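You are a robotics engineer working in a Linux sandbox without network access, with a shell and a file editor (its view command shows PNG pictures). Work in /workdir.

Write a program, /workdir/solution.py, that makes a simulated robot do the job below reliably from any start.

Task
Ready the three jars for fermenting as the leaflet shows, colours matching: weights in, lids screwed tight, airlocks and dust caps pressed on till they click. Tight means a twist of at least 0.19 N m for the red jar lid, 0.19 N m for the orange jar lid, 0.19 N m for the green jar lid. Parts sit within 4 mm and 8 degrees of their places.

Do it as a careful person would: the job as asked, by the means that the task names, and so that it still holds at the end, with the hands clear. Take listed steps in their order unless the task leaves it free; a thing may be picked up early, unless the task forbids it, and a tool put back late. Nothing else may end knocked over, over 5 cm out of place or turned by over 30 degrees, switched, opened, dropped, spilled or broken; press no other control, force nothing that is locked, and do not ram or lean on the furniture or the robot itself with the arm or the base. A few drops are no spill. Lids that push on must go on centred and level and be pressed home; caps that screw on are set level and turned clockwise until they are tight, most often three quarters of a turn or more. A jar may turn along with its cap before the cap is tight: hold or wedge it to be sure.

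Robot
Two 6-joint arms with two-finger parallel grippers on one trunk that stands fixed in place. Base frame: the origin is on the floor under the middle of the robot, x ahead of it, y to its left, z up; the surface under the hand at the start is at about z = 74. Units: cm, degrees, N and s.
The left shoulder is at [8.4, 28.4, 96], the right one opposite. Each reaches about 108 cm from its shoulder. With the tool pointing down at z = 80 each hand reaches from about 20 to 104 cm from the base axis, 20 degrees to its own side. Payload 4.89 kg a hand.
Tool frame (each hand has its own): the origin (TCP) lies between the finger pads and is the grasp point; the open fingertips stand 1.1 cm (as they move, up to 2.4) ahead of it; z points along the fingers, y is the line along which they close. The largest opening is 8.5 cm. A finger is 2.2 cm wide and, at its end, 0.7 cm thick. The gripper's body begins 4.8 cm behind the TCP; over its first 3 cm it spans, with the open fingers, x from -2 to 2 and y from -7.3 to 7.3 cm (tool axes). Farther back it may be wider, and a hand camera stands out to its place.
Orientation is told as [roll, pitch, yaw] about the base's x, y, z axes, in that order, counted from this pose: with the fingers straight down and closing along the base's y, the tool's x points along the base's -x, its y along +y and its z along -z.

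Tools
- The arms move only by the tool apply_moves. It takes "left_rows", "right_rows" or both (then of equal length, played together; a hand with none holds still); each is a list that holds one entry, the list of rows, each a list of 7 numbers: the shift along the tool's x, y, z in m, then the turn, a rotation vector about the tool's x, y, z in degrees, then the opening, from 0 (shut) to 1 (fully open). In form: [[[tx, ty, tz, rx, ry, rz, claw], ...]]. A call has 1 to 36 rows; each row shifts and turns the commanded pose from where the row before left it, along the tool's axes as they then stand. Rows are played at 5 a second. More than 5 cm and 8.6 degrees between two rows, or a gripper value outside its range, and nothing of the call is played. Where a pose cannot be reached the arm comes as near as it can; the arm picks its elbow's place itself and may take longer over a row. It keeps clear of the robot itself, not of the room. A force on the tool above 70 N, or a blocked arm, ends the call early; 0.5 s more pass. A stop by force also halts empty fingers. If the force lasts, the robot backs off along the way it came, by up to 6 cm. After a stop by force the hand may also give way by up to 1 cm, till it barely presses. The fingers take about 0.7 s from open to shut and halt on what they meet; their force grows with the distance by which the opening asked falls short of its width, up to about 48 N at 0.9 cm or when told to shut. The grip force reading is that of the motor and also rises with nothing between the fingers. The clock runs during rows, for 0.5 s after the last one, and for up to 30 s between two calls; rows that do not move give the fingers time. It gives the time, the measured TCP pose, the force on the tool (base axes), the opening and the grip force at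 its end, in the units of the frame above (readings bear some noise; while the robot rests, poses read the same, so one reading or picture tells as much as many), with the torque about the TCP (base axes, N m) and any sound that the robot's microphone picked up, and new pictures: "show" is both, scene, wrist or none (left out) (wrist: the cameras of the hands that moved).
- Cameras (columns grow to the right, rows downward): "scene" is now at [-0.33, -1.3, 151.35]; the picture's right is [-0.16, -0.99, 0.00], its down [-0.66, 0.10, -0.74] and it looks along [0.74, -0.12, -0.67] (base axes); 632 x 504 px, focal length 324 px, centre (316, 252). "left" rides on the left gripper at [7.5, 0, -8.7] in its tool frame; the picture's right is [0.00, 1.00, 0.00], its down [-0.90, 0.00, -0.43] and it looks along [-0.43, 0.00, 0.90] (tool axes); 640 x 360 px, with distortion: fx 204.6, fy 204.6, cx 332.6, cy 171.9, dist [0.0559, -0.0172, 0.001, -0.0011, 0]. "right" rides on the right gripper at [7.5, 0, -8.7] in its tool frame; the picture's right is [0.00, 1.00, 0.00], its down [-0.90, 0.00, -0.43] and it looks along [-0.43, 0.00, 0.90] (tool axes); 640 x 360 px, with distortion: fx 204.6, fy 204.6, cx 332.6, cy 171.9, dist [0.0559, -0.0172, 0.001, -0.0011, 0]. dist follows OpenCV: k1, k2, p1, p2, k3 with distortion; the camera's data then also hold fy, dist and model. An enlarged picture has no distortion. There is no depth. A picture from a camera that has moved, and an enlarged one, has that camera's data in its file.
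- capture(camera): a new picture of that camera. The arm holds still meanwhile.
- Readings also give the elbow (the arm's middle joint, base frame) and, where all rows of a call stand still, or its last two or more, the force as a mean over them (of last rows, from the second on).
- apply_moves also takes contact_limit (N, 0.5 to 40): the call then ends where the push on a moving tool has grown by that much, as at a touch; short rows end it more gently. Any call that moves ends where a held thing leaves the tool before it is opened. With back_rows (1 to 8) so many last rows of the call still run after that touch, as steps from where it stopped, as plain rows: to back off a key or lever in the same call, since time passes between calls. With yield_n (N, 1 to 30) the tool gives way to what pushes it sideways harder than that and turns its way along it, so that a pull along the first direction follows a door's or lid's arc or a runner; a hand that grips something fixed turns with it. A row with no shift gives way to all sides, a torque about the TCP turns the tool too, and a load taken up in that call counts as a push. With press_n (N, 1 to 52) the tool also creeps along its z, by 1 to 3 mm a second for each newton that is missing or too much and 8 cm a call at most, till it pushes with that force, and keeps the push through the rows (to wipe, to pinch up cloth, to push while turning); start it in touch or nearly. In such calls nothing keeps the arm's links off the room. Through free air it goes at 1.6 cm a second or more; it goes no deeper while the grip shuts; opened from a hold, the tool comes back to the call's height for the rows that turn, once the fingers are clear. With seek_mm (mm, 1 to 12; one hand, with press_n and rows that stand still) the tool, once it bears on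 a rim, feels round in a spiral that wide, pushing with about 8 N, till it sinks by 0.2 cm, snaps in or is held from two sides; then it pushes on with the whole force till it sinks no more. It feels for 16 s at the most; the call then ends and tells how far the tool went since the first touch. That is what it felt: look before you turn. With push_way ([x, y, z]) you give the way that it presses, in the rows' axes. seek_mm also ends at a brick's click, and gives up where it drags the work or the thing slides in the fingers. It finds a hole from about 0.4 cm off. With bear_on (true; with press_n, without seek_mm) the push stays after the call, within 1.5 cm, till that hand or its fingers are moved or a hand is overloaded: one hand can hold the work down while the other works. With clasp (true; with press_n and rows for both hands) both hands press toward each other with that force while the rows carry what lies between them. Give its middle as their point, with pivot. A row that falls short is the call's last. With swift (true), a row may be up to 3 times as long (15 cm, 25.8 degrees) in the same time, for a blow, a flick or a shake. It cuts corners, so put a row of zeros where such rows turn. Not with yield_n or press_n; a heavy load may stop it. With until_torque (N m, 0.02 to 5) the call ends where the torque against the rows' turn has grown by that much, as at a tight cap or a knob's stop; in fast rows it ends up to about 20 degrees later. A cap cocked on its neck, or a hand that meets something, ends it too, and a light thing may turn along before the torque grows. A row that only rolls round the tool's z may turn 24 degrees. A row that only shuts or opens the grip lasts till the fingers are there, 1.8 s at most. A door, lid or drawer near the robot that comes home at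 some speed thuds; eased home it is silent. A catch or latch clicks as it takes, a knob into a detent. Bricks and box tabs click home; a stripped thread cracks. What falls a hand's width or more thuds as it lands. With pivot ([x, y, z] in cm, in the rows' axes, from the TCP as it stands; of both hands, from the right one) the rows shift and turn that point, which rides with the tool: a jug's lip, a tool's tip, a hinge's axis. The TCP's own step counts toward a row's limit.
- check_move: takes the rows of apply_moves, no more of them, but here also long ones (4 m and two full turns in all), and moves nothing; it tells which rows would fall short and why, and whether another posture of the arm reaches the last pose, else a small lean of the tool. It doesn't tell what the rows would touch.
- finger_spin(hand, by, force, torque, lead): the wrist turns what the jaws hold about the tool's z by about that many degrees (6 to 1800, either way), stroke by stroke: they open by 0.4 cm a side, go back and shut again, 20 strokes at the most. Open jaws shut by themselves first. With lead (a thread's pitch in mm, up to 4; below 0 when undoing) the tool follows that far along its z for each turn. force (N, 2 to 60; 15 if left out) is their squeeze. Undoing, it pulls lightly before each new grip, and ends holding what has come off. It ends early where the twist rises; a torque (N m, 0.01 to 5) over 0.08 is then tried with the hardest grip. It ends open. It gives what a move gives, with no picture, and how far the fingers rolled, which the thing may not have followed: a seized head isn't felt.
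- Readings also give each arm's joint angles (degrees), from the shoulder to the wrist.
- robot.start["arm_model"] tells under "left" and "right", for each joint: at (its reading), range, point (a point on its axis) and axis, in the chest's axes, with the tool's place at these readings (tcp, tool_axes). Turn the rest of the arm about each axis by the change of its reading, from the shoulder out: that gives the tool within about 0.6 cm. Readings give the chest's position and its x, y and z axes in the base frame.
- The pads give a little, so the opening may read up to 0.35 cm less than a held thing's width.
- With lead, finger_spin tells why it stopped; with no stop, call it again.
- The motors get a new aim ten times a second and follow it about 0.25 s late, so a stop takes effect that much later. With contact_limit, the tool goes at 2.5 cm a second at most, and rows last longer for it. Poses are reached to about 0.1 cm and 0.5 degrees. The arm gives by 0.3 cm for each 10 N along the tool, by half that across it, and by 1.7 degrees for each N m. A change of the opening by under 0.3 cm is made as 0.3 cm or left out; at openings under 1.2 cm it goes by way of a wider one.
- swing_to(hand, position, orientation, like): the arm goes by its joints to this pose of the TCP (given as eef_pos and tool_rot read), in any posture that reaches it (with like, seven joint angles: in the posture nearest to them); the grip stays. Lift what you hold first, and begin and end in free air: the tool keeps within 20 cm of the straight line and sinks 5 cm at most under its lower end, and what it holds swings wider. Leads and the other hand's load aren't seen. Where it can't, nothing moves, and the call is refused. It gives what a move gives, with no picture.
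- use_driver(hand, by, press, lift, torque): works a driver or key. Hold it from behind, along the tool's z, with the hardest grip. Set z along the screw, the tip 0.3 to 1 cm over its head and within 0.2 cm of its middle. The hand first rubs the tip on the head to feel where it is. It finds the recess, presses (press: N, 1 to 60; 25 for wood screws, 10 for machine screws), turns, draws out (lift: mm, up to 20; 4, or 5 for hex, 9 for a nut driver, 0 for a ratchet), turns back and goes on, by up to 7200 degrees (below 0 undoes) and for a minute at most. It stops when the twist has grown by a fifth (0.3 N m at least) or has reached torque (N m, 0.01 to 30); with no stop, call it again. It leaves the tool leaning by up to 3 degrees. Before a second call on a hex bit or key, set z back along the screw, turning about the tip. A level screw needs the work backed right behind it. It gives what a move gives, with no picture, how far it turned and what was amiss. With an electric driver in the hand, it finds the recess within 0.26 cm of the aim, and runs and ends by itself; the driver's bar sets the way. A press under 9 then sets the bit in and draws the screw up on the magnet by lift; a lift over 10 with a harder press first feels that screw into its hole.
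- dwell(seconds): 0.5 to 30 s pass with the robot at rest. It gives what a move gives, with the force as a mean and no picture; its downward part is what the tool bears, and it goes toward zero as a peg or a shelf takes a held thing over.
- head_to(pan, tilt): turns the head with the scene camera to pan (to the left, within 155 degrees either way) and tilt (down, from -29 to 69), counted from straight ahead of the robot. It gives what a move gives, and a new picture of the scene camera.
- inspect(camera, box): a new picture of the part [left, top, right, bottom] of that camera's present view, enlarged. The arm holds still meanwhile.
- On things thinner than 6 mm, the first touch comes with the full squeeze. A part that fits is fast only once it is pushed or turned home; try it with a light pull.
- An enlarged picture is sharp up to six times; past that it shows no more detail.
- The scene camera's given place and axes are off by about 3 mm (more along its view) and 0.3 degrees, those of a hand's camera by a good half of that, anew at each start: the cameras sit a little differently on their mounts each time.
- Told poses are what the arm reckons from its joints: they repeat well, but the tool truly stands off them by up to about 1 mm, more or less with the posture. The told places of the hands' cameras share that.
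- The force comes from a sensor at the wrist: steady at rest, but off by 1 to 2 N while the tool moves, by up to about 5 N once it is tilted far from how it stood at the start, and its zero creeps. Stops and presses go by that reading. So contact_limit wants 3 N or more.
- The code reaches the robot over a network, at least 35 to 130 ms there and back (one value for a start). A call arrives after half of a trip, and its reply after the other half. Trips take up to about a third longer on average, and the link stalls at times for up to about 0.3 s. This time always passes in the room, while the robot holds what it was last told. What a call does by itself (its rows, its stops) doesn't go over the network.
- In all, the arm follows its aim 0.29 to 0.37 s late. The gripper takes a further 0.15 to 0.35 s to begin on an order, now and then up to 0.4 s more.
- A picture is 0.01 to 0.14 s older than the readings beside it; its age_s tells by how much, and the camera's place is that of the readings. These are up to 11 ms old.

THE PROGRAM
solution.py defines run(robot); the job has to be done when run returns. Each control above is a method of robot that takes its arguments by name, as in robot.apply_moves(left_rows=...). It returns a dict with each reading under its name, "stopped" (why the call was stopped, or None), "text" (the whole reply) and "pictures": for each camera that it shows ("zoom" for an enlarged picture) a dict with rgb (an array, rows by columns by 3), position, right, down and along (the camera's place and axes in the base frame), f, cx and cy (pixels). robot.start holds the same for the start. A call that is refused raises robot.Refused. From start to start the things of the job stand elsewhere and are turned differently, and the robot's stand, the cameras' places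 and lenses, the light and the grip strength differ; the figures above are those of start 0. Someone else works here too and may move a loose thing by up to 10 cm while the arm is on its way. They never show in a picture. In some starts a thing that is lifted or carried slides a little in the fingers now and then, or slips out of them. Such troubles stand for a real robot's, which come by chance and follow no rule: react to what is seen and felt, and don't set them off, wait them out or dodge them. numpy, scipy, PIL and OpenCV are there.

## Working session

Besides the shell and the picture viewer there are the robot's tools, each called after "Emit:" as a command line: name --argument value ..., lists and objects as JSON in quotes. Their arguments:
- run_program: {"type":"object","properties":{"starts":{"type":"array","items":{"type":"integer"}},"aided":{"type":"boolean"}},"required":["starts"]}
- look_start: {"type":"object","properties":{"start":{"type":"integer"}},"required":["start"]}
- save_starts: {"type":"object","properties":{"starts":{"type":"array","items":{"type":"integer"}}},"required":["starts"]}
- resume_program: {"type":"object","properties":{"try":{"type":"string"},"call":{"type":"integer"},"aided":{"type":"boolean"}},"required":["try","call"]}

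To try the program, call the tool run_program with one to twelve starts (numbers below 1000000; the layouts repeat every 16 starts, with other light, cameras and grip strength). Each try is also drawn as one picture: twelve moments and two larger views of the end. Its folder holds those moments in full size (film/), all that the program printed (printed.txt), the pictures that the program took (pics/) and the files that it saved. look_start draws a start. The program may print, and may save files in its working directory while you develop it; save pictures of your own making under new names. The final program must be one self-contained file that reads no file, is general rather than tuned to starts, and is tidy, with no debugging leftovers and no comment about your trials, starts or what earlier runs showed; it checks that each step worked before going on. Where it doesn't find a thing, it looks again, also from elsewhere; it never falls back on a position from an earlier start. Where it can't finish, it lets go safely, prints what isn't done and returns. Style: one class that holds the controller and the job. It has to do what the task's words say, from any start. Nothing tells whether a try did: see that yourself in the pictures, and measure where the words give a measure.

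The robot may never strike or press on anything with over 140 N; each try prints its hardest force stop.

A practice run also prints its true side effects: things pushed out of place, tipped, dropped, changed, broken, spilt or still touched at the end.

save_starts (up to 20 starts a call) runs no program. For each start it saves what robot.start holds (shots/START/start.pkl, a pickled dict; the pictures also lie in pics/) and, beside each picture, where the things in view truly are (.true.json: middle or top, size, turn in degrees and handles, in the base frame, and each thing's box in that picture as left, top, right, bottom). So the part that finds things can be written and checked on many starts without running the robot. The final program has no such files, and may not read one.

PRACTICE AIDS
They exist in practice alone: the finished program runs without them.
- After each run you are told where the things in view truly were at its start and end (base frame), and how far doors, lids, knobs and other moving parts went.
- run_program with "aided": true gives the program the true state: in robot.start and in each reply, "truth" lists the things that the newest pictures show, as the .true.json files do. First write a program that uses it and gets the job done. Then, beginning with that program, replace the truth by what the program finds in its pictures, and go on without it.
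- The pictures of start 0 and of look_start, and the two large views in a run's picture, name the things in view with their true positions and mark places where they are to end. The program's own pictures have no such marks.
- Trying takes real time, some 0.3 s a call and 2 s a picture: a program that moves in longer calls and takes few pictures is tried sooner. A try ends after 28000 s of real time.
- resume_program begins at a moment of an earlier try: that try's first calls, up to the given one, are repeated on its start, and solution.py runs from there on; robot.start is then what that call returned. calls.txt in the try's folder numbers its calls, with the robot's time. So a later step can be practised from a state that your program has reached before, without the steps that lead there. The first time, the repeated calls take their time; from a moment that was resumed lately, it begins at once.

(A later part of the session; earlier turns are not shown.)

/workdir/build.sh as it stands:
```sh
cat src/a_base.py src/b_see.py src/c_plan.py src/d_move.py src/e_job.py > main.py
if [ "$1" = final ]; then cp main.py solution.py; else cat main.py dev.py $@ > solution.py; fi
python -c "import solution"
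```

```bash
cd /workdir && awk 'length>110' src/*.py; ./build.sh final && cmp main.py solution.py && cp solution.py final_v2.py && md5sum solution.py && grep -n "open(\|import \|truth\|pickle" solution.py; cat src/b_see.py
```

```text
af38e9077d4921b8fd379f2a67a9fb68  solution.py
6:import re
7:from contextlib import suppress
8:from functools import cache
9:from itertools import product
10:from types import SimpleNamespace as Record
12:import cv2
13:import numpy as np
14:from scipy.ndimage import gaussian_filter1d, maximum_filter1d
15:from scipy.sparse.csgraph import dijkstra
16:from scipy.spatial.transform import Rotation


class JarSetter:
    """Sees the table, plans for both arms, moves them and does the job."""

    def __init__(self, robot):
        self.robot = robot
        self.state = dict(robot.start)
        self.opening = {hand: min(self.state[hand + "_width"], 8.5) for hand in SIDES}
        self.camera_error = {camera: np.zeros(3) for camera in ("scene", *SIDES)}
        self.balance = {}
        self.scene = self.table = self.load = None
        self.leaflet = Record(pos=None)
        self.rack, self.holder = (
            Record(kind=kind, name=kind, colour="wood", size=size, pos=None, tumbled=False)
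            for kind, size in (("rack", RACK), ("holder", HOLDER)))
        sorts = [(kind, f"{colour} {kind}", colour)
                 for kind in ("jar", "lid", "cap", "airlock") for colour in COLOURS]
        sorts += [("weight", f"{rank} weight", "white") for rank in ("first", "second", "third")]
        self.parts = [Record(kind=kind, name=name, colour=colour, pos=None, stack=None, mishaps=0,
                             pushes=0, last_seen=None, tumbled=False, fast=kind in ("jar", "weight"))
                      for kind, name, colour in sorts]
        self.stacks = {colour: [] for colour in COLOURS}
        self.kept_clear, self.failed_grasps = [], []
        self.clicked = False
        self.chance = np.random.default_rng(0)

    # ---------------------------------------------------------------- pictures

    def view_of(self, picture, camera):
        """A picture with its camera's geometry."""
        view = Record(camera=camera, rgb=picture["rgb"], focal=picture["f"],
                      eye=np.array(picture["position"], float),
                      axes=np.transpose([picture[axis] for axis in ("right", "down", "along")]),
                      centre=np.array([picture["cx"], picture["cy"]]) - 0.5)
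        if camera in SIDES:
            place = CAMERA_PLACE + self.camera_error[camera]
            view.eye = self.frame(camera)[0] + view.axes @ CAMERA_AXES.T @ place
        else:
            view.eye += self.camera_error[camera]
        return view

    def develop(self, view):
        """Adds each pixel's tint, and the shades in which edges are looked for."""
        smooth = cv2.GaussianBlur(np.float32(view.rgb), (0, 0), 1.0) + 4
        red, green, blue = np.moveaxis(smooth, -1, 0)
        bare = (blue > 1.3 * red) & (blue > 1.1 * green) & (green > 45)
        if bare.mean() > 0.05:
            self.balance[view.camera] = np.float32(TABLE_RGB / np.median(smooth[bare], 0))
        smooth *= self.balance.get(view.camera, 1)
        warm, cold = np.log(red / green), np.log(blue / green)
        view.tints = np.uint8(np.argmin([np.hypot(warm - a, cold - b) for _, a, b in HUES], 0))
        view.tints[smooth.max(-1) < 27] = TINTS.index("black")
        view.shades = np.dstack([(red + green + blue) / 3, red - green, blue - green])
        return view

    @staticmethod
    def tinted(tints, *names):
        return np.isin(TINTS, names)[tints]

    def enlarge(self, camera, low, high):
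        """An enlarged picture that covers the pixels from low to high."""
        size = np.array(self.robot.start["pictures"][camera]["rgb"].shape[1::-1])
        half = size / 2 * np.clip(((high - low) / size).max(), 1 / 6, 1)
        centre = np.clip((low + high) / 2, half, size - half)
        box = np.concatenate([centre - half, centre + half]).round().astype(int).tolist()
        return self.view_of(self.robot.inspect(camera=camera, box=box)["pictures"]["zoom"], camera)

    def look(self, hand, points, margin=1.5):
        """An enlarged picture from a hand's camera that shows these points."""
        pos, rot = self.frame(hand)
        lens = self.robot.start["pictures"][hand]
        camera = Record(eye=pos + rot @ CAMERA_PLACE, axes=rot @ CAMERA_AXES, focal=lens["f"],
                        centre=np.array([lens["cx"], lens["cy"]]))
        pixels = project(camera, points)
        border = margin * camera.focal / length(points - camera.eye).mean()
        return self.develop(self.enlarge(hand, pixels.min(0) - border, pixels.max(0) + border))

    def panorama(self):
        """One sharp picture of the table, pieced together from enlarged scene pictures."""
        spots = self.table_spots(0)
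        pixels = project(self.scene, np.concatenate([spots, spots + 5 * UP]))
        low, high = pixels.min(0), pixels.max(0)
        size = (4 * (high - low)).astype(int)
        whole = copy_of(self.scene, focal=4 * self.scene.focal, centre=4 * (self.scene.centre - low),
                        rgb=np.zeros((size[1], size[0], 3), np.uint8))
        cuts = np.linspace(low[0], high[0], 4)
        marks = corners(self.table)[4:]
        for left, right in zip(cuts, cuts[1:]):
            tile = self.enlarge("scene", np.array([left - 2, low[1]]), np.array([right + 2, high[1]]))
            warp = cv2.getPerspectiveTransform(np.float32(project(tile, marks)),
                                               np.float32(project(whole, marks)))
            cv2.warpPerspective(tile.rgb, warp, size.tolist(), whole.rgb, cv2.INTER_LINEAR,
                                cv2.BORDER_TRANSPARENT)
        return self.develop(whole)

    def calibrate(self, hand):
        """Finds how a hand's camera sits on its mount from where it shows the open finger pads."""
        edges = [line(np.multiply(start, (1, side, 1)), np.multiply(end, (1, side, 1)), 10)
                 for start, end in PAD_EDGES for side in (-1, 1)]
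        pos, rot = self.frame(hand)
        points, tangents = (np.concatenate(column) @ rot.T for column in zip(*edges))
        view, motions, done = self.look(hand, pos + points), 0.35 * rot.T, np.zeros(3)
        for _ in range(3):
            blend, support = match_edges(view, pos + points + done @ motions, tangents, motions, done)
            done += blend
        if support > 0.7:
            self.camera_error[hand] -= 0.35 * done

    # ---------------------------------------------------------------- finding things

    def things(self, *but):
        """Everything whose place on the table is known."""
        return [thing for thing in (self.leaflet, self.rack, self.holder, *self.parts)
                if thing.pos is not None and not any(thing is other for other in but)]

    @staticmethod
    def box_round(kind, points, low, high):
        """The smallest upright box round points, seen from above."""
        centre, size, yaw = cv2.minAreaRect(np.float32(points[:, :2]))
        return Record(kind=kind, name=kind, pos=np.array([*centre, low]), rot=turn(UP, yaw),
                      size=np.array([*size, high - low]))

    @staticmethod
    def blobs(mask):
        """The outlines of a mask's patches, the largest first."""
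        found, _ = cv2.findContours(np.uint8(mask), cv2.RETR_EXTERNAL, cv2.CHAIN_APPROX_NONE)
        return [blob[:, 0] for blob in sorted(found, key=cv2.contourArea, reverse=True)]

    def on_table(self, points, margin):
        local = (points - self.table.pos) @ self.table.rot
        return (np.abs(local[..., :2]) < self.table.size[:2] / 2 - margin).all(-1)

    def table_spots(self, margin):
        """A grid of places on the table, as far out as the hands reach and a little more."""
        spots = np.array(list(product(np.arange(35, 125, 2.5), np.arange(-100, 100, 2.5), [TABLE])))
        return spots[self.on_table(spots, margin) & (self.stretch(spots) < 118 - margin)]

    @staticmethod
    def stretch(points):
        """How far points are from the nearer arm's base, seen from above."""
        return np.hypot(points[..., 0] - ARM_BASE[0], np.abs(points[..., 1]) - ARM_BASE[1])

    def find_table(self, view):
        """Finds the table top, and the leaflet that stands on it."""
        bare = cv2.morphologyEx(np.uint8(self.tinted(view.tints, "table")), cv2.MORPH_OPEN, disc(2))
        for hand, side in SIDES.items():  # the elbows' covers are as blue as the table
            elbow = Record(pos=self.state[hand + "_elbow"] - ELBOW / 2 * UP, size=ELBOW,
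                           rot=turn(UP, side * self.state[hand + "_joint angles"][0]))
            fill(bare, project(view, corners(elbow)), 0)
        ahead = project(view, np.array([80, 0, TABLE])).tolist()
        top = max(self.blobs(bare), key=lambda blob: cv2.pointPolygonTest(cv2.convexHull(blob), ahead, True))
        self.table = self.box_round("table", lift(view, top, TABLE), TABLE - 3, TABLE)
        rows, columns = np.indices(bare.shape)
        inside = self.on_table(lift(view, np.dstack([columns, rows]), TABLE), 3)
        paper = cv2.medianBlur(np.uint8(self.tinted(view.tints, "white") & inside), 5)
        for blob in self.blobs(cv2.morphologyEx(paper, cv2.MORPH_CLOSE, np.ones((1, 9))))[:1]:
            foot = lift(view, [(column, blob[blob[:, 0] == column, 1].max() + 1)
                               for column in np.unique(blob[:, 0])], TABLE)
            straight = max((foot[length(np.cross(foot - a, b - a)) < 0.7 * length(b - a)]
                            for a, b in product(foot[::5], foot[2::5])), key=len, default=foot)
            along = straight[-1] - straight[0]
            if length(along) > 15:
                along /= length(along)
                ends = np.array([straight[0] - 2 * along, straight[-1] + 2 * along])
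                ground = np.concatenate([ends, ends + 16 * np.cross(UP, along)])
                self.leaflet = self.box_round("leaflet", ground, TABLE, TABLE + 28)

    def unexplained(self, view, sought):
        """A picture's tints, blanked where they can't be those of the thing that is sought."""
        known = np.ones_like(view.tints)
        spots = self.table_spots(2.5)
        fill(known, project(view, spots[(spots - view.eye) @ view.axes[:, 2] > 3]), 0)
        for thing in self.things(sought):
            may_bear = sought.tumbled and thing is not self.leaflet or thing is self.rack
            for paint, points in hulls(thing):
                if paint != "glass" and ((points - view.eye) @ view.axes[:, 2]).max() > 3:
                    fill(known, project(view, points), 2 if may_bear and thing.colour != sought.colour else 1)
        known[(known == 2) & self.tinted(view.tints, sought.colour)] = 0
        return np.where(known, np.uint8(TINTS.index("known")), view.tints)

    def share_of(self, view, thing, *tints):
        """The share of a thing's coloured matter that shows in these tints."""
        mask = np.zeros_like(view.tints)
        for paint, points in hulls(thing):
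            if paint == "colour":
                fill(mask, project(view, points), 1)
        return self.tinted(view.tints[mask > 0], *tints).sum() / max(mask.sum(), 1)

    @staticmethod
    def postures(thing):
        """The ways in which a thing may rest on the table, in a list for each lean."""
        if thing.kind not in SHAPES:
            return [[copy_of(thing, pos=TABLE * UP, rot=turn(UP, yaw)) for yaw in range(0, 180, 3)]]
        leans = [90] if thing.kind == "airlock" else SHAPES[thing.kind].grips if thing.tumbled else [0]
        return [[resting(thing, 0 * X, yaw, lean) for yaw in (YAWS if lean % 180 else [0])]
                for lean in leans]

    def find_racked(self, view, part):
        """Sees whether an airlock stands in a hole of the rack, and notes it there if it does."""
        for hole in self.rack.pos + RACK_HOLES @ self.rack.rot.T:
            fitted, support = self.fit_resting(view, copy_of(part, pos=hole, rot=np.eye(3)), 0.3)
            if support > 0.6 and self.share_of(view, fitted, *kindred(part.colour)) > 0.5:
                self.place(part, fitted)
                return True
        return False

    def candidates(self, view, thing):
        """Resting poses at which a thing's silhouette suits the picture: (gain, pose), best first."""
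        tints = self.unexplained(view, thing)
        mask = cv2.erode(np.uint8(gains(thing.colour)["colour"][tints] > 0), np.ones((5, 5)))
        matches = []
        for blob, ways in product(self.blobs(mask)[:6], self.postures(thing)):
            place = lift(view, (blob.min(0) + blob.max(0)) / 2, middle(ways[0])[2])
            span = np.ptp(blob, axis=0).max()
            if span * length(place - view.eye) > 0.8 * view.focal:
                guesses = [copy_of(way, pos=way.pos + place * (1, 1, 0)) for way in ways]
                tries = [match_paints(view, tints, guess, span / 2 + 6) for guess in guesses]
                tries.sort(key=lambda match: -match[0])
                matches += [match_paints(view, tints, found, 6) for _, _, found in tries[:3]]
        matches.sort(key=lambda match: -match[0])
        return [(gain, found) for gain, full, found in matches
                if gain > 0.33 * full and self.on_table(middle(found), 0)]

    def gap_round(self, thing, pose):
        """How far a thing at a pose would be from the others; below 0 if it would be within one."""
        points = np.vstack([surface(pose), middle(pose)])
        others = self.things(thing, self.leaflet)
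        return min((distance(other, points).min() for other in others), default=np.inf)

    def search(self, view, thing):
        """Looks for a thing all over a picture and notes where it is."""
        if thing.kind == "airlock" and self.rack.pos is not None and self.find_racked(view, thing):
            return True
        best = needed = 0
        for gain, found in self.candidates(view, thing):
            if gain < needed:
                break
            fits = [self.fit_resting(view, found, 0.3)]
            if thing.tumbled and view.camera in SIDES:
                shifts = [0.4 * X, 0.4 * Y, (view.eye - middle(found)) / 15]
                propped, support = self.fit(view, found, shifts, 15 * found.rot.T[:2])
                if surface(propped)[:, 2].min() > TABLE - 0.2 and self.gap_round(thing, propped) < 0.4:
                    fits.append((propped, support - 0.12))
            for fitted, support in fits:
                evidence = (support - 0.5) * self.showing(view, fitted).sum()
                if evidence > 11 and gain ** 2 * evidence > best and self.gap_round(thing, fitted) > -0.7:
                    best, needed = gain ** 2 * evidence, 0.7 * gain
                    self.place(thing, fitted)
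        return best > 0

    def place(self, thing, pose):
        """Notes a thing's new pose; the holder keeps its sense and takes its jars along."""
        rot = pose.rot
        if thing is self.holder and hasattr(thing, "rot"):
            rot = rot if rot[:, 0] @ thing.rot[:, 0] > 0 else turn(UP, 180) @ rot
            for colour, stack in self.stacks.items():
                pocket = pose.pos + POCKETS[colour] * rot[:, 0]
                for part in stack:
                    if length((part.pos - pocket)[:2]) > 0.3:
                        part.pos = np.append(pocket[:2], part.pos[2])
        thing.pos, thing.rot = pose.pos, rot

    def in_sight(self, view, thing, points):
        """Which of a thing's points the camera has a free view of."""
        pixels = project(view, points)
        free = ((pixels > 3) & (pixels < np.array(view.tints.shape[::-1]) - 4)).all(-1)
        rays = view.eye - points
        steps = np.minimum(np.geomspace(0.1, 20, 50) / length(rays)[:, None], 0.9)
        samples = points[:, None] + steps[..., None] * rays[:, None]
        held = [self.held()] if self.load else []
        for other in [thing] + [other for other in self.things() + held if other.name != thing.name]:
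            if distance(other, samples[0]).min() < np.ptp(points, axis=0).max():
                free &= ~opaque_at(other, samples).any(1)
        if view.camera in SIDES:
            pos, rot = self.frame(view.camera)
            width = self.width(view.camera)
            x, y, z = np.moveaxis((samples - pos) @ rot, -1, 0)
            back, out = tip_reach(width) - z, np.abs(y) - width / 2
            finger = (np.abs(x) < 1.3) & (back > -0.1) & (out > -0.1) & (out < np.maximum(1.5, back - 1))
            free &= ~finger.any(1)
        return free

    def showing(self, view, thing):
        """Which points of a thing's outline are in sight."""
        return self.in_sight(view, thing, outline(thing, view.eye)[0])

    def fit(self, view, thing, shifts, turns=(), pivot=None):
        """Refines a thing's pose by its edges, within the expected shifts and turns.

        Gives the refined thing, and from 0 to about 1 how well the picture bears it out.
        """
        fitted, pivot = copy_of(thing), middle(thing) if pivot is None else pivot
        shifts, turns = np.array(shifts), np.reshape(turns, (-1, 3))
        done = np.zeros(len(shifts) + len(turns))
        for _ in range(3):
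            points, tangents = outline(fitted, view.eye)
            seen = self.in_sight(view, fitted, points)
            if seen.sum() < 15:
                return copy_of(thing), 0
            motions = [*shifts, *(np.cross(np.radians(axis), points[seen] - pivot) for axis in turns)]
            blend, support = match_edges(view, points[seen], tangents[seen], motions, done)
            done += blend
            shift, spin = blend[:len(shifts)] @ shifts, turn(blend[len(shifts):] @ turns, 1)
            fitted.pos, fitted.rot = pivot + shift + spin @ (fitted.pos - pivot), spin @ fitted.rot
            pivot = pivot + shift
        return fitted, support / (0.72 if thing.kind == "jar" else 1)

    def fit_resting(self, view, thing, spread):
        """Refines the pose of a thing that can only have slid and swung round on what bears it."""
        swing = 6 * spread if thing.kind not in SHAPES else 20 * spread if lean_of(thing) % 180 else 0
        turns = [swing * UP] if swing else []
        fitted, support = self.fit(view, thing, np.diag([spread, spread, 0.06]), turns)
        fitted.pos[2] = thing.pos[2]
        return fitted, support

    def refind(self, view, thing):
        """Finds a thing again close to where it was; tells whether it is there."""
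        roam = 1.5 * view.focal / length(middle(thing) - view.eye)
        gain, full, found = match_paints(view, view.tints, thing, roam)
        fitted, support = max((self.fit_resting(view, guess, 0.3) for guess in (thing, found)),
                              key=lambda result: result[1])
        there = (support > (0.55 if gain > 0.2 * full else 0.66)
                 and self.share_of(view, fitted, "table") < 0.15)
        if there:
            self.place(thing, fitted)
        return there

    def find_seated(self, view, part, colour):
        """Sees whether a part sits on the jar of a colour, and notes it there if it does."""
        seat = self.seated(part.kind, colour)
        guess = copy_of(part, pos=seat.pos + 0.2 * UP, rot=seat.rot)
        fitted, support = self.fit(view, guess, 0.2 * np.eye(3))
        there = (support > 0.66 and length(fitted.pos - guess.pos) < 0.6
                 and self.share_of(view, fitted, *kindred(part.colour)) > 0.3)
        if there:
            part.pos, part.rot, part.stack = np.append(fitted.pos[:2], seat.pos[2]), seat.rot, colour
            self.stacks[colour].append(part)
        return there

    def label_votes(self, view):
        """Above 0 if the holder's labels show that its ends are told apart rightly, else below."""
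        holder, votes = self.holder, 0
        side = np.sign((view.eye - holder.pos) @ holder.rot[:, 1])
        for end in (-1, 1):
            face = [(end * POCKETS["green"] + x, side * (HOLDER[1] / 2 + 0.05), z)
                    for x in np.linspace(-2.7, 2.7, 25) for z in np.linspace(0.8, 2.0, 6)]
            points = holder.pos + face @ holder.rot.T
            rays = view.eye - points
            seen = self.in_sight(view, holder, points) & (side * rays @ holder.rot[:, 1] > 0.2 * length(rays))
            column, row = project(view, points[seen]).round().astype(int).T
            green, red, wood = (self.tinted(view.tints[row, column], *names).sum() / len(face) for names in (
                ("green", "pale green"), ("red", "pale red"), ("wood", "pale orange")))
            votes += side * 0.3 if wood > 0.7 else end * (green - red)
        return votes
```

Emit:
run_program --starts '[136,137,138,139,140,141,142,143,144,145,146,147]'

```text
start 136: the program ran to its end; ended at 799 s after 389 calls; force stops 0; side effects: none; picture: runs/033_start136/film.png
truly, at the start (base frame, cm): jar holder middle [86.9, -3.3, 75.4], turned -88.0 degrees; radish jar middle [77.1, 2.7, 79.2], turned 2.0 degrees; pickling weight middle [88.7, 19.7, 75.1], turned -46.0 degrees; carrot jar middle [94.5, 43.0, 79.2], turned -33.0 degrees; pickling weight middle [98.4, 8.1, 75.1], turned 57.0 degrees; bean jar middle [76.3, 11.3, 79.2], turned 149.0 degrees; pickling weight middle [78.0, 32.0, 75.1], turned 21.0 degrees; red jar lid middle [91.1, -50.2, 74.9], turned -70.0 degrees; red airlock middle [97.2, -4.9, 75.6], turned 110.0 degrees; red dust cap middle [66.0, -18.3, 74.7], turned -60.0 degrees; orange jar lid middle [78.4, -27.2, 74.9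], turned 51.0 degrees; orange airlock middle [99.2, -32.5, 75.6], turned 126.0 degrees; orange dust cap middle [66.7, -28.8, 74.7], turned -17.0 degrees; green jar lid middle [98.0, -19.9, 74.9], turned -117.0 degrees; green airlock middle [77.4, -16.1, 75.6], turned 67.0 degrees; green dust cap middle [69.2, -0.3, 74.7], turned 73.0 degrees
truly, at the end (base frame, cm): jar holder middle [86.6, -4.3, 75.4], turned -89.0 degrees; radish jar middle [86.5, 4.2, 80.0], turned 16.0 degrees; pickling weight middle [86.9, -12.7, 83.5], turned -48.0 degrees; carrot jar middle [86.7, -4.5, 80.0], turned -98.0 degrees; pickling weight middle [86.8, -4.5, 83.5], turned -23.0 degrees; bean jar middle [86.9, -12.6, 80.0], turned -167.0 degrees; pickling weight middle [86.5, 4.2, 83.5], turned 49.0 degrees; red jar lid middle [86.5, 4.2, 85.0], turned 141.0 degrees; red airlock middle [86.5, 4.2, 88.5], turned 176.0 degrees; red dust cap middle [86.5, 4.2, 91.7], turned -59.0 degrees; orange jar lid middle [86.7, -4.5, 85.0], turned -102.0 degrees; orange airlock middle [86.7, -4.5, 88.5], turned 180.0 degrees; orange dust cap middle [86.7, -4.5, 91.7], turned -17.0 degrees; green jar lid middle [86.9, -12.6, 85.0], turned 67.0 degrees; green airlock middle [86.9, -12.6, 88.5], turned -174.0 degrees; green dust cap middle [86.9, -12.6, 91.7], turned -1.0 degrees
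Trying again: the second weight doesn't lie as the grasp was planned.

start 137: the program ran to its end; ended at 680 s after 348 calls; force stops 0; side effects: none; picture: runs/033_start137/film.png
truly, at the start (base frame, cm): jar holder middle [83.2, -23.9, 75.4], turned -86.0 degrees; radish jar middle [102.5, 5.3, 79.2], turned -95.0 degrees; pickling weight middle [70.2, -1.6, 75.1], turned 61.0 degrees; carrot jar middle [79.7, 9.2, 79.2], turned 86.0 degrees; pickling weight middle [70.0, -21.3, 75.1], turned -16.0 degrees; bean jar middle [92.3, -0.6, 79.2], turned -157.0 degrees; pickling weight middle [83.4, 18.0, 75.1], turned -20.0 degrees; red jar lid middle [82.6, -56.4, 74.9], turned -176.0 degrees; red airlock middle [104.5, -45.3, 75.6], turned -143.0 degrees; red dust cap middle [76.8, -5.5, 74.7], turned -176.0 degrees; orange jar lid middle [80.3, -69.3, 74.9], turned 137.0 degrees; orange airlock middle [72.6, -34.1, 75.6], turned 95.0 degrees; orange dust cap middle [97.6, -37.5, 74.7], turned 69.0 degrees; green jar lid middle [69.9, -43.9, 74.9], turned -28.0 degrees; green airlock middle [95.1, -23.7, 75.6], turned 83.0 degrees; green dust cap middle [65.9, -28.5, 74.7], turned -177.0 degrees
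truly, at the end (base frame, cm): jar holder middle [83.4, -23.9, 75.4], turned -86.0 degrees; radish jar middle [82.9, -15.2, 80.0], turned -158.0 degrees; pickling weight middle [83.5, -23.7, 83.5], turned 32.0 degrees; carrot jar middle [83.5, -23.7, 80.0], turned 129.0 degrees; pickling weight middle [84.2, -32.2, 83.5], turned -25.0 degrees; bean jar middle [84.2, -32.2, 80.0], turned -151.0 degrees; pickling weight middle [83.0, -15.3, 83.5], turned -35.0 degrees; red jar lid middle [82.9, -15.2, 85.0], turned 140.0 degrees; red airlock middle [82.9, -15.2, 88.5], turned 180.0 degrees; red dust cap middle [82.9, -15.2, 91.7], turned -147.0 degrees; orange jar lid middle [83.5, -23.7, 85.0], turned -12.0 degrees; orange airlock middle [83.5, -23.7, 88.5], turned -170.0 degrees; orange dust cap middle [83.5, -23.7, 91.7], turned 70.0 degrees; green jar lid middle [84.2, -32.2, 85.0], turned 157.0 degrees; green airlock middle [84.2, -32.2, 88.5], turned 172.0 degrees; green dust cap middle [84.2, -32.2, 91.7], turned -178.0 degrees
Trying again: the orange jar doesn't lie as the grasp was planned.
Trying again: the red jar doesn't lie as the grasp was planned.

start 138: the program ran to its end; ended at 772 s after 497 calls; force stops 0; side effects: none; picture: runs/033_start138/film.png
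truly, at the start (base frame, cm): jar holder middle [85.6, -4.4, 75.4], turned -89.0 degrees; radish jar middle [81.5, 31.9, 79.2], turned 137.0 degrees; pickling weight middle [66.7, -1.7, 75.1], turned 55.0 degrees; carrot jar middle [70.6, 19.7, 79.2], turned 125.0 degrees; pickling weight middle [100.0, 25.3, 75.1], turned -119.0 degrees; bean jar middle [86.3, 19.6, 79.2], turned -73.0 degrees; pickling weight middle [66.4, 8.5, 75.1], turned -94.0 degrees; red jar lid middle [70.8, -48.8, 74.9], turned -91.0 degrees; red airlock middle [81.4, -26.3, 75.6], turned 110.0 degrees; red dust cap middle [66.5, -12.4, 74.7], turned -152.0 degrees; orange jar lid middle [97.6, 2.6, 74.9], turned 111.0 degrees; orange airlock middle [68.0, -31.6, 75.6], turned 170.0 degrees; orange dust cap middle [69.3, -22.7, 74.7], turned -103.0 degrees; green jar lid middle [79.1, -41.4, 74.9], turned 176.0 degrees; green airlock middle [75.8, -6.1, 75.6], turned -9.0 degrees; green dust cap middle [94.7, -17.5, 74.7], turned -133.0 degrees
truly, at the end (base frame, cm): jar holder middle [85.6, -4.4, 75.4], turned -89.0 degrees; radish jar middle [85.4, 4.1, 80.0], turned -163.0 degrees; pickling weight middle [84.5, -14.8, 85.5], turned 56.0 degrees; carrot jar middle [85.5, -4.6, 80.0], turned 65.0 degrees; pickling weight middle [100.0, 25.3, 75.1], turned -119.0 degrees; bean jar middle [84.7, -14.7, 82.0], turned -56.0 degrees; pickling weight middle [72.5, 5.0, 75.1], turned -100.0 degrees; red jar lid middle [70.8, -48.8, 74.9], turned -91.0 degrees; red airlock middle [81.4, -26.3, 75.6], turned 110.0 degrees; red dust cap middle [66.5, -12.4, 74.7], turned -152.0 degrees; orange jar lid middle [97.6, 2.6, 74.9], turned 111.0 degrees; orange airlock middle [68.0, -31.6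, 75.6], turned 170.0 degrees; orange dust cap middle [69.3, -22.7, 74.7], turned -103.0 degrees; green jar lid middle [79.1, -41.4, 74.9], turned 176.0 degrees; green airlock middle [75.8, -6.1, 75.6], turned -9.0 degrees; green dust cap middle [94.7, -17.5, 74.7], turned -133.0 degrees
Trying again: the second weight doesn't sit in its place.
Trying again: the seat of the first weight isn't to be seen clearly.
Trying again: the seat of the first weight isn't to be seen clearly.
Trying again: the seat of the first weight isn't to be seen clearly.
Trying again: the seat of the first weight isn't to be seen clearly.
Trying again: the seat of the first weight isn't to be seen clearly.
Trying again: the seat of the first weight isn't to be seen clearly.
Trying again: the seat of the first weight isn't to be seen clearly.
Trying again: the seat of the first weight isn't to be seen clearly.
Trying again: the seat of the first weight isn't to be seen clearly.
Trying again: the seat of the first weight isn't to be seen clearly.
Trying again: the seat of the first weight isn't to be seen clearly.
Giving up: the seat of the first weight isn't to be seen clearly. Not done: red lid, orange lid, green lid, red cap, orange cap, green cap, red airlock, orange airlock, green airlock, first weight, second weight, third weight.

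start 139: the program ran to its end; ended at 692 s after 339 calls; force stops 0; side effects: none; picture: runs/033_start139/film.png
truly, at the start (base frame, cm): jar holder middle [89.7, -0.7, 75.4], turned -129.0 degrees; radish jar middle [66.7, 18.2, 79.2], turned -73.0 degrees; pickling weight middle [72.2, 7.1, 75.1], turned -92.0 degrees; carrot jar middle [74.8, 36.8, 79.2], turned -101.0 degrees; pickling weight middle [82.9, 24.2, 75.1], turned 2.0 degrees; bean jar middle [96.4, 26.1, 79.2], turned -108.0 degrees; pickling weight middle [94.3, 43.2, 75.1], turned 22.0 degrees; red jar lid middle [79.7, -27.9, 74.9], turned -114.0 degrees; red airlock middle [72.3, -44.5, 75.6], turned 75.0 degrees; red dust cap middle [80.9, 16.9, 74.7], turned -87.0 degrees; orange jar lid middle [103.4, -35.8, 74.9], turned -120.0 degrees; orange airlock middle [92.3, -32.2, 78.1], turned -85.0 degrees; orange dust cap middle [80.1, -40.9, 74.7], turned 157.0 degrees; green jar lid middle [72.0, -54.2, 74.9], turned 158.0 degrees; green airlock middle [91.1, -49.3, 75.6], turned 122.0 degrees; green dust cap middle [70.4, -19.9, 74.7], turned -39.0 degrees
truly, at the end (base frame, cm): jar holder middle [84.9, 1.7, 75.4], turned -118.0 degrees; radish jar middle [89.0, 9.4, 80.0], turned -14.0 degrees; pickling weight middle [81.2, -5.7, 83.5], turned -114.0 degrees; carrot jar middle [85.1, 1.8, 80.0], turned -111.0 degrees; pickling weight middle [89.0, 9.3, 83.5], turned 76.0 degrees; bean jar middle [81.2, -5.7, 80.0], turned 125.0 degrees; pickling weight middle [85.2, 1.9, 83.5], turned 56.0 degrees; red jar lid middle [89.0, 9.4, 85.0], turned -141.0 degrees; red airlock middle [89.0, 9.4, 88.5], turned 150.0 degrees; red dust cap middle [89.0,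 9.4, 91.7], turned -87.0 degrees; orange jar lid middle [85.1, 1.8, 85.0], turned 79.0 degrees; orange airlock middle [85.1, 1.8, 88.5], turned -86.0 degrees; orange dust cap middle [85.1, 1.8, 91.7], turned 156.0 degrees; green jar lid middle [81.2, -5.7, 85.0], turned 126.0 degrees; green airlock middle [81.2, -5.7, 88.5], turned -180.0 degrees; green dust cap middle [81.2, -5.7, 91.7], turned -39.0 degrees

start 140: the program ran to its end; ended at 748 s after 375 calls; force stops 0; side effects: none; picture: runs/033_start140/film.png
truly, at the start (base frame, cm): jar holder middle [87.0, -15.0, 75.4], turned -90.0 degrees; radish jar middle [74.1, 3.4, 79.2], turned 61.0 degrees; pickling weight middle [66.9, -5.3, 75.1], turned 100.0 degrees; carrot jar middle [85.3, 3.0, 79.2], turned 104.0 degrees; pickling weight middle [94.8, 2.9, 75.1], turned 2.0 degrees; bean jar middle [74.8, 13.1, 79.2], turned 149.0 degrees; pickling weight middle [84.1, 21.6, 75.1], turned 96.0 degrees; red jar lid middle [79.2, -44.2, 74.9], turned -110.0 degrees; red airlock middle [72.4, -32.9, 75.6], turned 178.0 degrees; red dust cap middle [98.7, -10.8, 74.7], turned -12.0 degrees; orange jar lid middle [74.7, -19.9, 74.9], turned 164.0 degrees; orange airlock middle [97.8, -46.9, 75.6], turned -155.0 degrees; orange dust cap middle [96.6, -22.5, 74.7], turned -65.0 degrees; green jar lid middle [66.3, -23.3, 74.9], turned -172.0 degrees; green airlock middle [69.3, -43.3, 75.6], turned -16.0 degrees; green dust cap middle [73.9, -8.1, 74.7], turned 104.0 degrees
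truly, at the end (base frame, cm): jar holder middle [87.1, -15.0, 75.4], turned -90.0 degrees; radish jar middle [87.1, -6.6, 80.0], turned -49.0 degrees; pickling weight middle [87.4, -23.3, 83.5], turned 42.0 degrees; carrot jar middle [87.3, -14.9, 80.0], turned 161.0 degrees; pickling weight middle [87.1, -6.8, 83.5], turned -146.0 degrees; bean jar middle [87.3, -23.3, 80.0], turned 45.0 degrees; pickling weight middle [87.3, -14.9, 83.5], turned 50.0 degrees; red jar lid middle [87.1, -6.6, 85.0], turned -143.0 degrees; red airlock middle [87.1, -6.6, 88.5], turned -180.0 degrees; red dust cap middle [87.1, -6.6, 91.7], turned 78.0 degrees; orange jar lid middle [87.3, -14.9, 85.0], turned 73.0 degrees; orange airlock middle [87.3, -14.9, 88.5], turned -180.0 degrees; orange dust cap middle [87.3, -14.9, 91.7], turned -110.0 degrees; green jar lid middle [87.3, -23.3, 85.0], turned -4.0 degrees; green airlock middle [87.3, -23.3, 88.5], turned 179.0 degrees; green dust cap middle [87.3, -23.3, 91.7], turned 103.0 degrees

start 141: the program ran to its end; ended at 741 s after 383 calls; force stops 0; side effects: none; picture: runs/033_start141/film.png
truly, at the start (base frame, cm): jar holder middle [87.0, -15.0, 75.4], turned -90.0 degrees; radish jar middle [94.8, 16.1, 79.2], turned 21.0 degrees; pickling weight middle [71.7, -2.9, 75.1], turned -136.0 degrees; carrot jar middle [72.3, 20.4, 79.2], turned -8.0 degrees; pickling weight middle [82.3, 5.8, 75.1], turned -87.0 degrees; bean jar middle [85.9, 14.6, 79.2], turned -124.0 degrees; pickling weight middle [74.0, 32.2, 75.1], turned 16.0 degrees; red jar lid middle [90.3, -57.1, 74.9], turned -5.0 degrees; red airlock middle [105.8, -53.9, 75.6], turned 169.0 degrees; red dust cap middle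 [67.7, -32.2, 74.7], turned 180.0 degrees; orange jar lid middle [75.7, -30.6, 74.9], turned 119.0 degrees; orange airlock middle [70.3, -41.0, 75.6], turned 84.0 degrees; orange dust cap middle [77.1, -16.3, 74.7], turned 75.0 degrees; green jar lid middle [82.3, -45.3, 74.9], turned -27.0 degrees; green airlock middle [96.4, -18.1, 75.6], turned -44.0 degrees; green dust cap middle [68.7, -10.9, 74.7], turned 159.0 degrees
truly, at the end (base frame, cm): jar holder middle [87.2, -15.0, 75.4], turned -90.0 degrees; radish jar middle [87.3, -6.3, 80.0], turned -93.0 degrees; pickling weight middle [87.3, -23.3, 83.5], turned -153.0 degrees; carrot jar middle [87.3, -14.8, 80.0], turned -5.0 degrees; pickling weight middle [87.4, -6.2, 83.5], turned -172.0 degrees; bean jar middle [87.3, -23.3, 80.0], turned -97.0 degrees; pickling weight middle [87.3, -14.8, 83.5], turned -10.0 degrees; red jar lid middle [87.3, -6.3, 85.0], turned 0.0 degrees; red airlock middle [87.3, -6.3, 88.5], turned -180.0 degrees; red dust cap middle [87.3, -6.3, 91.7], turned 60.0 degrees; orange jar lid middle [87.3, -14.8, 85.0], turned 50.0 degrees; orange airlock middle [87.3, -14.8, 88.5], turned 180.0 degrees; orange dust cap middle [87.3, -14.8, 91.7], turned 45.0 degrees; green jar lid middle [87.3, -23.3, 85.0], turned 178.0 degrees; green airlock middle [87.3, -23.3, 88.5], turned -154.0 degrees; green dust cap middle [87.3, -23.3, 91.7], turned 158.0 degrees
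Trying again: the third weight is no longer where it was.
Trying again: the first weight slipped out of the fingers.
Trying again: the red airlock doesn't lie as the grasp was planned.
Trying again: the right arm has no free way.

start 142: the program ran to its end; ended at 682 s after 365 calls; force stops 0; side effects: none; picture: runs/033_start142/film.png
truly, at the start (base frame, cm): jar holder middle [88.6, -24.0, 75.4], turned -89.0 degrees; radish jar middle [73.6, 10.5, 79.2], turned 37.0 degrees; pickling weight middle [97.8, -35.4, 75.1], turned -64.0 degrees; carrot jar middle [84.3, 2.6, 79.2], turned -136.0 degrees; pickling weight middle [66.9, -9.6, 75.1], turned -75.0 degrees; bean jar middle [76.7, -14.9, 79.2], turned -19.0 degrees; pickling weight middle [93.5, -2.2, 75.1], turned -93.0 degrees; red jar lid middle [67.1, -73.7, 74.9], turned 93.0 degrees; red airlock middle [82.1, -61.3, 75.6], turned -175.0 degrees; red dust cap middle [98.9, -12.0, 74.7], turned 82.0 degrees; orange jar lid middle [82.0, -52.4, 74.9], turned 109.0 degrees; orange airlock middle [67.7, -50.9, 75.6], turned 134.0 degrees; orange dust cap middle [69.4, -38.0, 74.7], turned 127.0 degrees; green jar lid middle [72.1, -63.6, 74.9], turned 1.0 degrees; green airlock middle [68.2, -23.7, 75.6], turned 170.0 degrees; green dust cap middle [68.1, -30.2, 74.7], turned 60.0 degrees
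truly, at the end (base frame, cm): jar holder middle [88.9, -24.0, 75.4], turned -90.0 degrees; radish jar middle [89.0, -15.3, 80.0], turned -49.0 degrees; pickling weight middle [89.0, -15.4, 83.5], turned 120.0 degrees; carrot jar middle [89.1, -23.8, 80.0], turned 173.0 degrees; pickling weight middle [89.1, -32.4, 83.5], turned -89.0 degrees; bean jar middle [89.1, -32.4, 80.0], turned -33.0 degrees; pickling weight middle [89.1, -23.9, 83.5], turned -114.0 degrees; red jar lid middle [89.0, -15.3, 85.0], turned 23.0 degrees; red airlock middle [89.0, -15.3, 88.5], turned -180.0 degrees; red dust cap middle [89.0, -15.3, 91.7], turned -84.0 degrees; orange jar lid middle [89.1, -23.8, 85.0], turned 73.0 degrees; orange airlock middle [89.1, -23.8, 88.5], turned 180.0 degrees; orange dust cap middle [89.1, -23.8, 91.7], turned 82.0 degrees; green jar lid middle [89.1, -32.4, 85.0], turned -143.0 degrees; green airlock middle [89.1, -32.4, 88.5], turned 179.0 degrees; green dust cap middle [89.1, -32.4, 91.7], turned 104.0 degrees
Trying again: the red lid doesn't lie as the grasp was planned.

start 143: the program ran to its end; ended at 741 s after 365 calls; force stops 0; side effects: none; picture: runs/033_start143/film.png
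truly, at the start (base frame, cm): jar holder middle [87.0, 5.0, 75.4], turned -90.0 degrees; radish jar middle [82.5, 24.4, 79.2], turned 129.0 degrees; pickling weight middle [68.2, 33.2, 75.1], turned 17.0 degrees; carrot jar middle [92.7, 33.8, 79.2], turned -39.0 degrees; pickling weight middle [71.8, 13.1, 75.1], turned -44.0 degrees; bean jar middle [96.3, 17.6, 79.2], turned -180.0 degrees; pickling weight middle [75.4, 34.1, 75.1], turned 146.0 degrees; red jar lid middle [78.0, -27.9, 74.9], turned -27.0 degrees; red airlock middle [72.7, -15.2, 75.6], turned -124.0 degrees; red dust cap middle [71.2, 21.3, 74.7], turned 2.0 degrees; orange jar lid middle [78.0, -0.4, 74.9], turned -174.0 degrees; orange airlock middle [95.5, -5.9, 75.6], turned -57.0 degrees; orange dust cap middle [72.0, -36.2, 74.7], turned -141.0 degrees; green jar lid middle [68.0, -24.3, 74.9], turned 14.0 degrees; green airlock middle [79.0, -40.1, 75.6], turned -87.0 degrees; green dust cap middle [69.1, 0.7, 74.7], turned -3.0 degrees
truly, at the end (base frame, cm): jar holder middle [86.3, 5.0, 75.4], turned -91.0 degrees; radish jar middle [86.6, 13.7, 80.0], turned 99.0 degrees; pickling weight middle [86.6, 13.6, 83.5], turned 3.0 degrees; carrot jar middle [86.5, 4.9, 80.0], turned 131.0 degrees; pickling weight middle [86.0, -3.3, 83.5], turned -158.0 degrees; bean jar middle [86.1, -3.4, 80.0], turned 83.0 degrees; pickling weight middle [86.5, 4.8, 83.5], turned -164.0 degrees; red jar lid middle [86.6, 13.7, 85.0], turned -48.0 degrees; red airlock middle [86.6, 13.7, 88.5], turned 180.0 degrees; red dust cap middle [86.6, 13.7, 91.7], turned 62.0 degrees; orange jar lid middle [86.5, 4.9, 85.0], turned 14.0 degrees; orange airlock middle [86.5, 4.9, 88.5], turned -168.0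 degrees; orange dust cap middle [86.5, 4.9, 91.7], turned 84.0 degrees; green jar lid middle [86.1, -3.4, 85.0], turned 176.0 degrees; green airlock middle [86.1, -3.4, 88.5], turned -179.0 degrees; green dust cap middle [86.1, -3.4, 91.7], turned -3.0 degrees
Trying again: the orange airlock doesn't lie as the grasp was planned.

start 144: the program ran to its end; ended at 764 s after 378 calls; force stops 0; side effects: none; picture: runs/033_start144/film.png
truly, at the start (base frame, cm): jar holder middle [80.0, -9.7, 75.4], turned 6.0 degrees; radish jar middle [105.0, 14.6, 79.2], turned -58.0 degrees; pickling weight middle [70.2, 7.5, 75.1], turned -159.0 degrees; carrot jar middle [83.2, 24.8, 79.2], turned -118.0 degrees; pickling weight middle [91.8, 12.2, 75.1], turned -121.0 degrees; bean jar middle [68.3, 18.0, 79.2], turned 80.0 degrees; pickling weight middle [69.8, 31.4, 75.1], turned -76.0 degrees; red jar lid middle [71.0, -54.6, 74.9], turned 180.0 degrees; red airlock middle [74.7, -23.5, 75.6], turned 126.0 degrees; red dust cap middle [101.2, 6.1, 74.7], turned -79.0 degrees; orange jar lid middle [74.5, -42.5, 74.9], turned -17.0 degrees; orange airlock middle [89.3, -59.1, 75.6], turned -64.0 degrees; orange dust cap middle [86.6, 1.4, 74.7], turned 50.0 degrees; green jar lid middle [67.6, -33.1, 74.9], turned 126.0 degrees; green airlock middle [93.0, -22.0, 75.6], turned -109.0 degrees; green dust cap middle [76.9, -31.8, 74.7], turned -9.0 degrees
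truly, at the end (base frame, cm): jar holder middle [80.2, -9.6, 75.4], turned 6.0 degrees; radish jar middle [71.8, -10.4, 80.0], turned -61.0 degrees; pickling weight middle [71.8, -10.4, 83.5], turned 153.0 degrees; carrot jar middle [80.1, -9.5, 80.0], turned -53.0 degrees; pickling weight middle [88.7, -8.5, 83.5], turned 127.0 degrees; bean jar middle [88.8, -8.6, 80.0], turned 13.0 degrees; pickling weight middle [80.2, -9.5, 83.5], turned -145.0 degrees; red jar lid middle [71.8, -10.4, 85.0], turned 29.0 degrees; red airlock middle [71.8, -10.4, 88.5], turned -179.0 degrees; red dust cap middle [71.8, -10.4, 91.7], turned -63.0 degrees; orange jar lid middle [80.1, -9.5, 85.0], turned -129.0 degrees; orange airlock middle [80.1, -9.5, 88.5], turned -135.0 degrees; orange dust cap middle [80.1, -9.5, 91.7], turned 80.0 degrees; green jar lid middle [88.8, -8.6, 85.0], turned -101.0 degrees; green airlock middle [88.8, -8.6, 88.5], turned 180.0 degrees; green dust cap middle [88.8, -8.6, 91.7], turned -8.0 degrees

start 145: the program ran to its end; ended at 731 s after 368 calls; force stops 0; side effects: none; picture: runs/033_start145/film.png
truly, at the start (base frame, cm): jar holder middle [86.8, -10.7, 75.4], turned -92.0 degrees; radish jar middle [74.9, 28.3, 79.2], turned -21.0 degrees; pickling weight middle [80.8, 11.6, 75.1], turned 167.0 degrees; carrot jar middle [84.2, 41.2, 79.2], turned 0.0 degrees; pickling weight middle [98.1, -1.8, 75.1], turned 79.0 degrees; bean jar middle [75.5, -9.7, 79.2], turned -163.0 degrees; pickling weight middle [98.2, 6.0, 75.1], turned -2.0 degrees; red jar lid middle [98.5, -39.7, 74.9], turned -157.0 degrees; red airlock middle [73.8, -33.0, 75.6], turned -70.0 degrees; red dust cap middle [71.6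, -1.2, 74.7], turned -143.0 degrees; orange jar lid middle [99.2, -11.6, 74.9], turned -67.0 degrees; orange airlock middle [82.3, -54.2, 75.6], turned -179.0 degrees; orange dust cap middle [82.8, -37.1, 74.7], turned 63.0 degrees; green jar lid middle [68.2, -21.5, 74.9], turned -41.0 degrees; green airlock middle [75.5, -56.8, 75.6], turned -73.0 degrees; green dust cap middle [78.4, 1.4, 74.7], turned -169.0 degrees
truly, at the end (base frame, cm): jar holder middle [85.5, -11.6, 75.4], turned -92.0 degrees; radish jar middle [85.9, -3.0, 80.0], turned -77.0 degrees; pickling weight middle [85.5, -20.0, 83.5], turned 134.0 degrees; carrot jar middle [85.6, -11.4, 80.0], turned -151.0 degrees; pickling weight middle [85.9, -3.0, 83.5], turned -52.0 degrees; bean jar middle [85.4, -19.9, 80.0], turned 164.0 degrees; pickling weight middle [85.8, -11.5, 83.5], turned -45.0 degrees; red jar lid middle [85.9, -3.0, 85.0], turned 125.0 degrees; red airlock middle [85.9, -3.0, 88.5], turned -180.0 degrees; red dust cap middle [85.9, -3.0, 91.7], turned -143.0 degrees; orange jar lid middle [85.6, -11.4, 85.0], turned 145.0 degrees; orange airlock middle [85.6, -11.4, 88.5], turned -179.0 degrees; orange dust cap middle [85.6, -11.4, 91.7], turned 3.0 degrees; green jar lid middle [85.4, -19.9, 85.0], turned 155.0 degrees; green airlock middle [85.4, -19.9, 88.5], turned -180.0 degrees; green dust cap middle [85.4, -19.9, 91.7], turned 176.0 degrees

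start 146: the program ran to its end; ended at 780 s after 362 calls; force stops 0; side effects: none; picture: runs/033_start146/film.png
truly, at the start (base frame, cm): jar holder middle [86.0, -11.0, 75.4], turned -88.0 degrees; radish jar middle [90.5, 37.1, 79.2], turned -107.0 degrees; pickling weight middle [95.7, 9.6, 75.1], turned 44.0 degrees; carrot jar middle [93.0, 20.3, 79.2], turned -133.0 degrees; pickling weight middle [69.1, 13.1, 75.1], turned -27.0 degrees; bean jar middle [83.6, 21.4, 79.2], turned 116.0 degrees; pickling weight middle [71.3, 24.0, 75.1], turned 47.0 degrees; red jar lid middle [67.5, -45.0, 74.9], turned 40.0 degrees; red airlock middle [95.4, -7.1, 75.6], turned -121.0 degrees; red dust cap middle [65.6, -14.2, 74.7], turned 175.0 degrees; orange jar lid middle [80.8, -32.0, 74.9], turned -115.0 degrees; orange airlock middle [71.8, -36.0, 75.6], turned -179.0 degrees; orange dust cap middle [73.2, -11.3, 74.7], turned -173.0 degrees; green jar lid middle [86.4, -54.8, 74.9], turned -68.0 degrees; green airlock middle [99.9, -45.3, 75.6], turned 156.0 degrees; green dust cap middle [76.2, 4.0, 74.7], turned 131.0 degrees
truly, at the end (base frame, cm): jar holder middle [86.2, -10.9, 75.4], turned -88.0 degrees; radish jar middle [85.9, -2.6, 80.0], turned -159.0 degrees; pickling weight middle [85.9, -2.6, 83.5], turned -141.0 degrees; carrot jar middle [86.4, -10.8, 80.0], turned -29.0 degrees; pickling weight middle [86.7, -19.3, 83.5], turned -42.0 degrees; bean jar middle [86.6, -19.2, 80.0], turned 120.0 degrees; pickling weight middle [86.4, -10.7, 83.5], turned 30.0 degrees; red jar lid middle [85.9, -2.6, 85.0], turned 20.0 degrees; red airlock middle [85.9, -2.6, 88.5], turned 172.0 degrees; red dust cap middle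 [85.9, -2.6, 91.7], turned 176.0 degrees; orange jar lid middle [86.4, -10.8, 85.0], turned 169.0 degrees; orange airlock middle [86.4, -10.8, 88.5], turned 179.0 degrees; orange dust cap middle [86.4, -10.8, 91.7], turned 126.0 degrees; green jar lid middle [86.6, -19.2, 85.0], turned 115.0 degrees; green airlock middle [86.6, -19.2, 88.5], turned -165.0 degrees; green dust cap middle [86.6, -19.2, 91.7], turned 131.0 degrees
Trying again: the green jar doesn't lie as the grasp was planned.

start 147: the program ran to its end; ended at 586 s after 321 calls; force stops 0; side effects: none; picture: runs/033_start147/film.png
truly, at the start (base frame, cm): jar holder middle [86.7, -19.6, 75.4], turned -85.0 degrees; radish jar middle [105.6, 12.5, 79.2], turned 159.0 degrees; pickling weight middle [65.1, -23.8, 75.1], turned 93.0 degrees; carrot jar middle [89.8, 22.4, 79.2], turned -71.0 degrees; pickling weight middle [63.8, -10.2, 75.1], turned -179.0 degrees; bean jar middle [74.2, -20.7, 79.2], turned -44.0 degrees; pickling weight middle [82.5, 7.7, 75.1], turned -165.0 degrees; red jar lid middle [82.0, -55.8, 74.9], turned -15.0 degrees; red airlock middle [73.2, -64.8, 75.6], turned -25.0 degrees; red dust cap middle [75.5, 11.4, 74.7], turned -94.0 degrees; orange jar lid middle [95.6, -68.3, 74.9], turned -22.0 degrees; orange airlock middle [80.6, -30.6, 75.6], turned -121.0 degrees; orange dust cap middle [78.1, -36.7, 74.7], turned -1.0 degrees; green jar lid middle [98.1, -40.4, 74.9], turned -171.0 degrees; green airlock middle [97.5, -27.8, 75.6], turned -78.0 degrees; green dust cap middle [65.8, -36.7, 74.7], turned 157.0 degrees
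truly, at the end (base frame, cm): jar holder middle [86.8, -19.6, 75.4], turned -85.0 degrees; radish jar middle [86.3, -10.9, 80.0], turned 99.0 degrees; pickling weight middle [87.7, -27.8, 83.5], turned 73.0 degrees; carrot jar middle [87.0, -19.4, 80.0], turned -131.0 degrees; pickling weight middle [87.0, -19.4, 83.5], turned 166.0 degrees; bean jar middle [87.6, -27.9, 80.0], turned -65.0 degrees; pickling weight middle [86.3, -11.0, 83.5], turned 150.0 degrees; red jar lid middle [86.3, -10.9, 85.0], turned -57.0 degrees; red airlock middle [86.3, -10.9, 88.5], turned 180.0 degrees; red dust cap middle [75.5, 11.4, 74.7], turned -94.0 degrees; orange jar lid middle [87.0, -19.4, 85.0], turned -154.0 degrees; orange airlock middle [80.8, -21.2, 75.6], turned 162.0 degrees; orange dust cap middle [78.1, -36.7, 74.7], turned -1.0 degrees; green jar lid middle [87.6, -27.9, 85.0], turned 36.0 degrees; green airlock middle [87.6, -27.9, 88.5], turned 171.0 degrees; green dust cap middle [65.8, -36.7, 74.7], turned 157.0 degrees
Trying again: the orange airlock doesn't lie as the grasp was planned.
Trying again: no hand can get at the orange airlock.
Trying again: no hand can get at the orange airlock.
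Trying again: no hand can get at the orange airlock.
Trying again: no hand can get at the orange airlock.
Trying again: no hand can get at the orange airlock.
Trying again: no hand can get at the orange airlock.
Trying again: no hand can get at the orange airlock.
Trying again: no hand can get at the orange airlock.
Trying again: no hand can get at the orange airlock.
Trying again: no hand can get at the orange airlock.
Trying again: no hand can get at the orange airlock.
Giving up: no hand can get at the orange airlock. Not done: red cap, orange cap, green cap, orange airlock.
```

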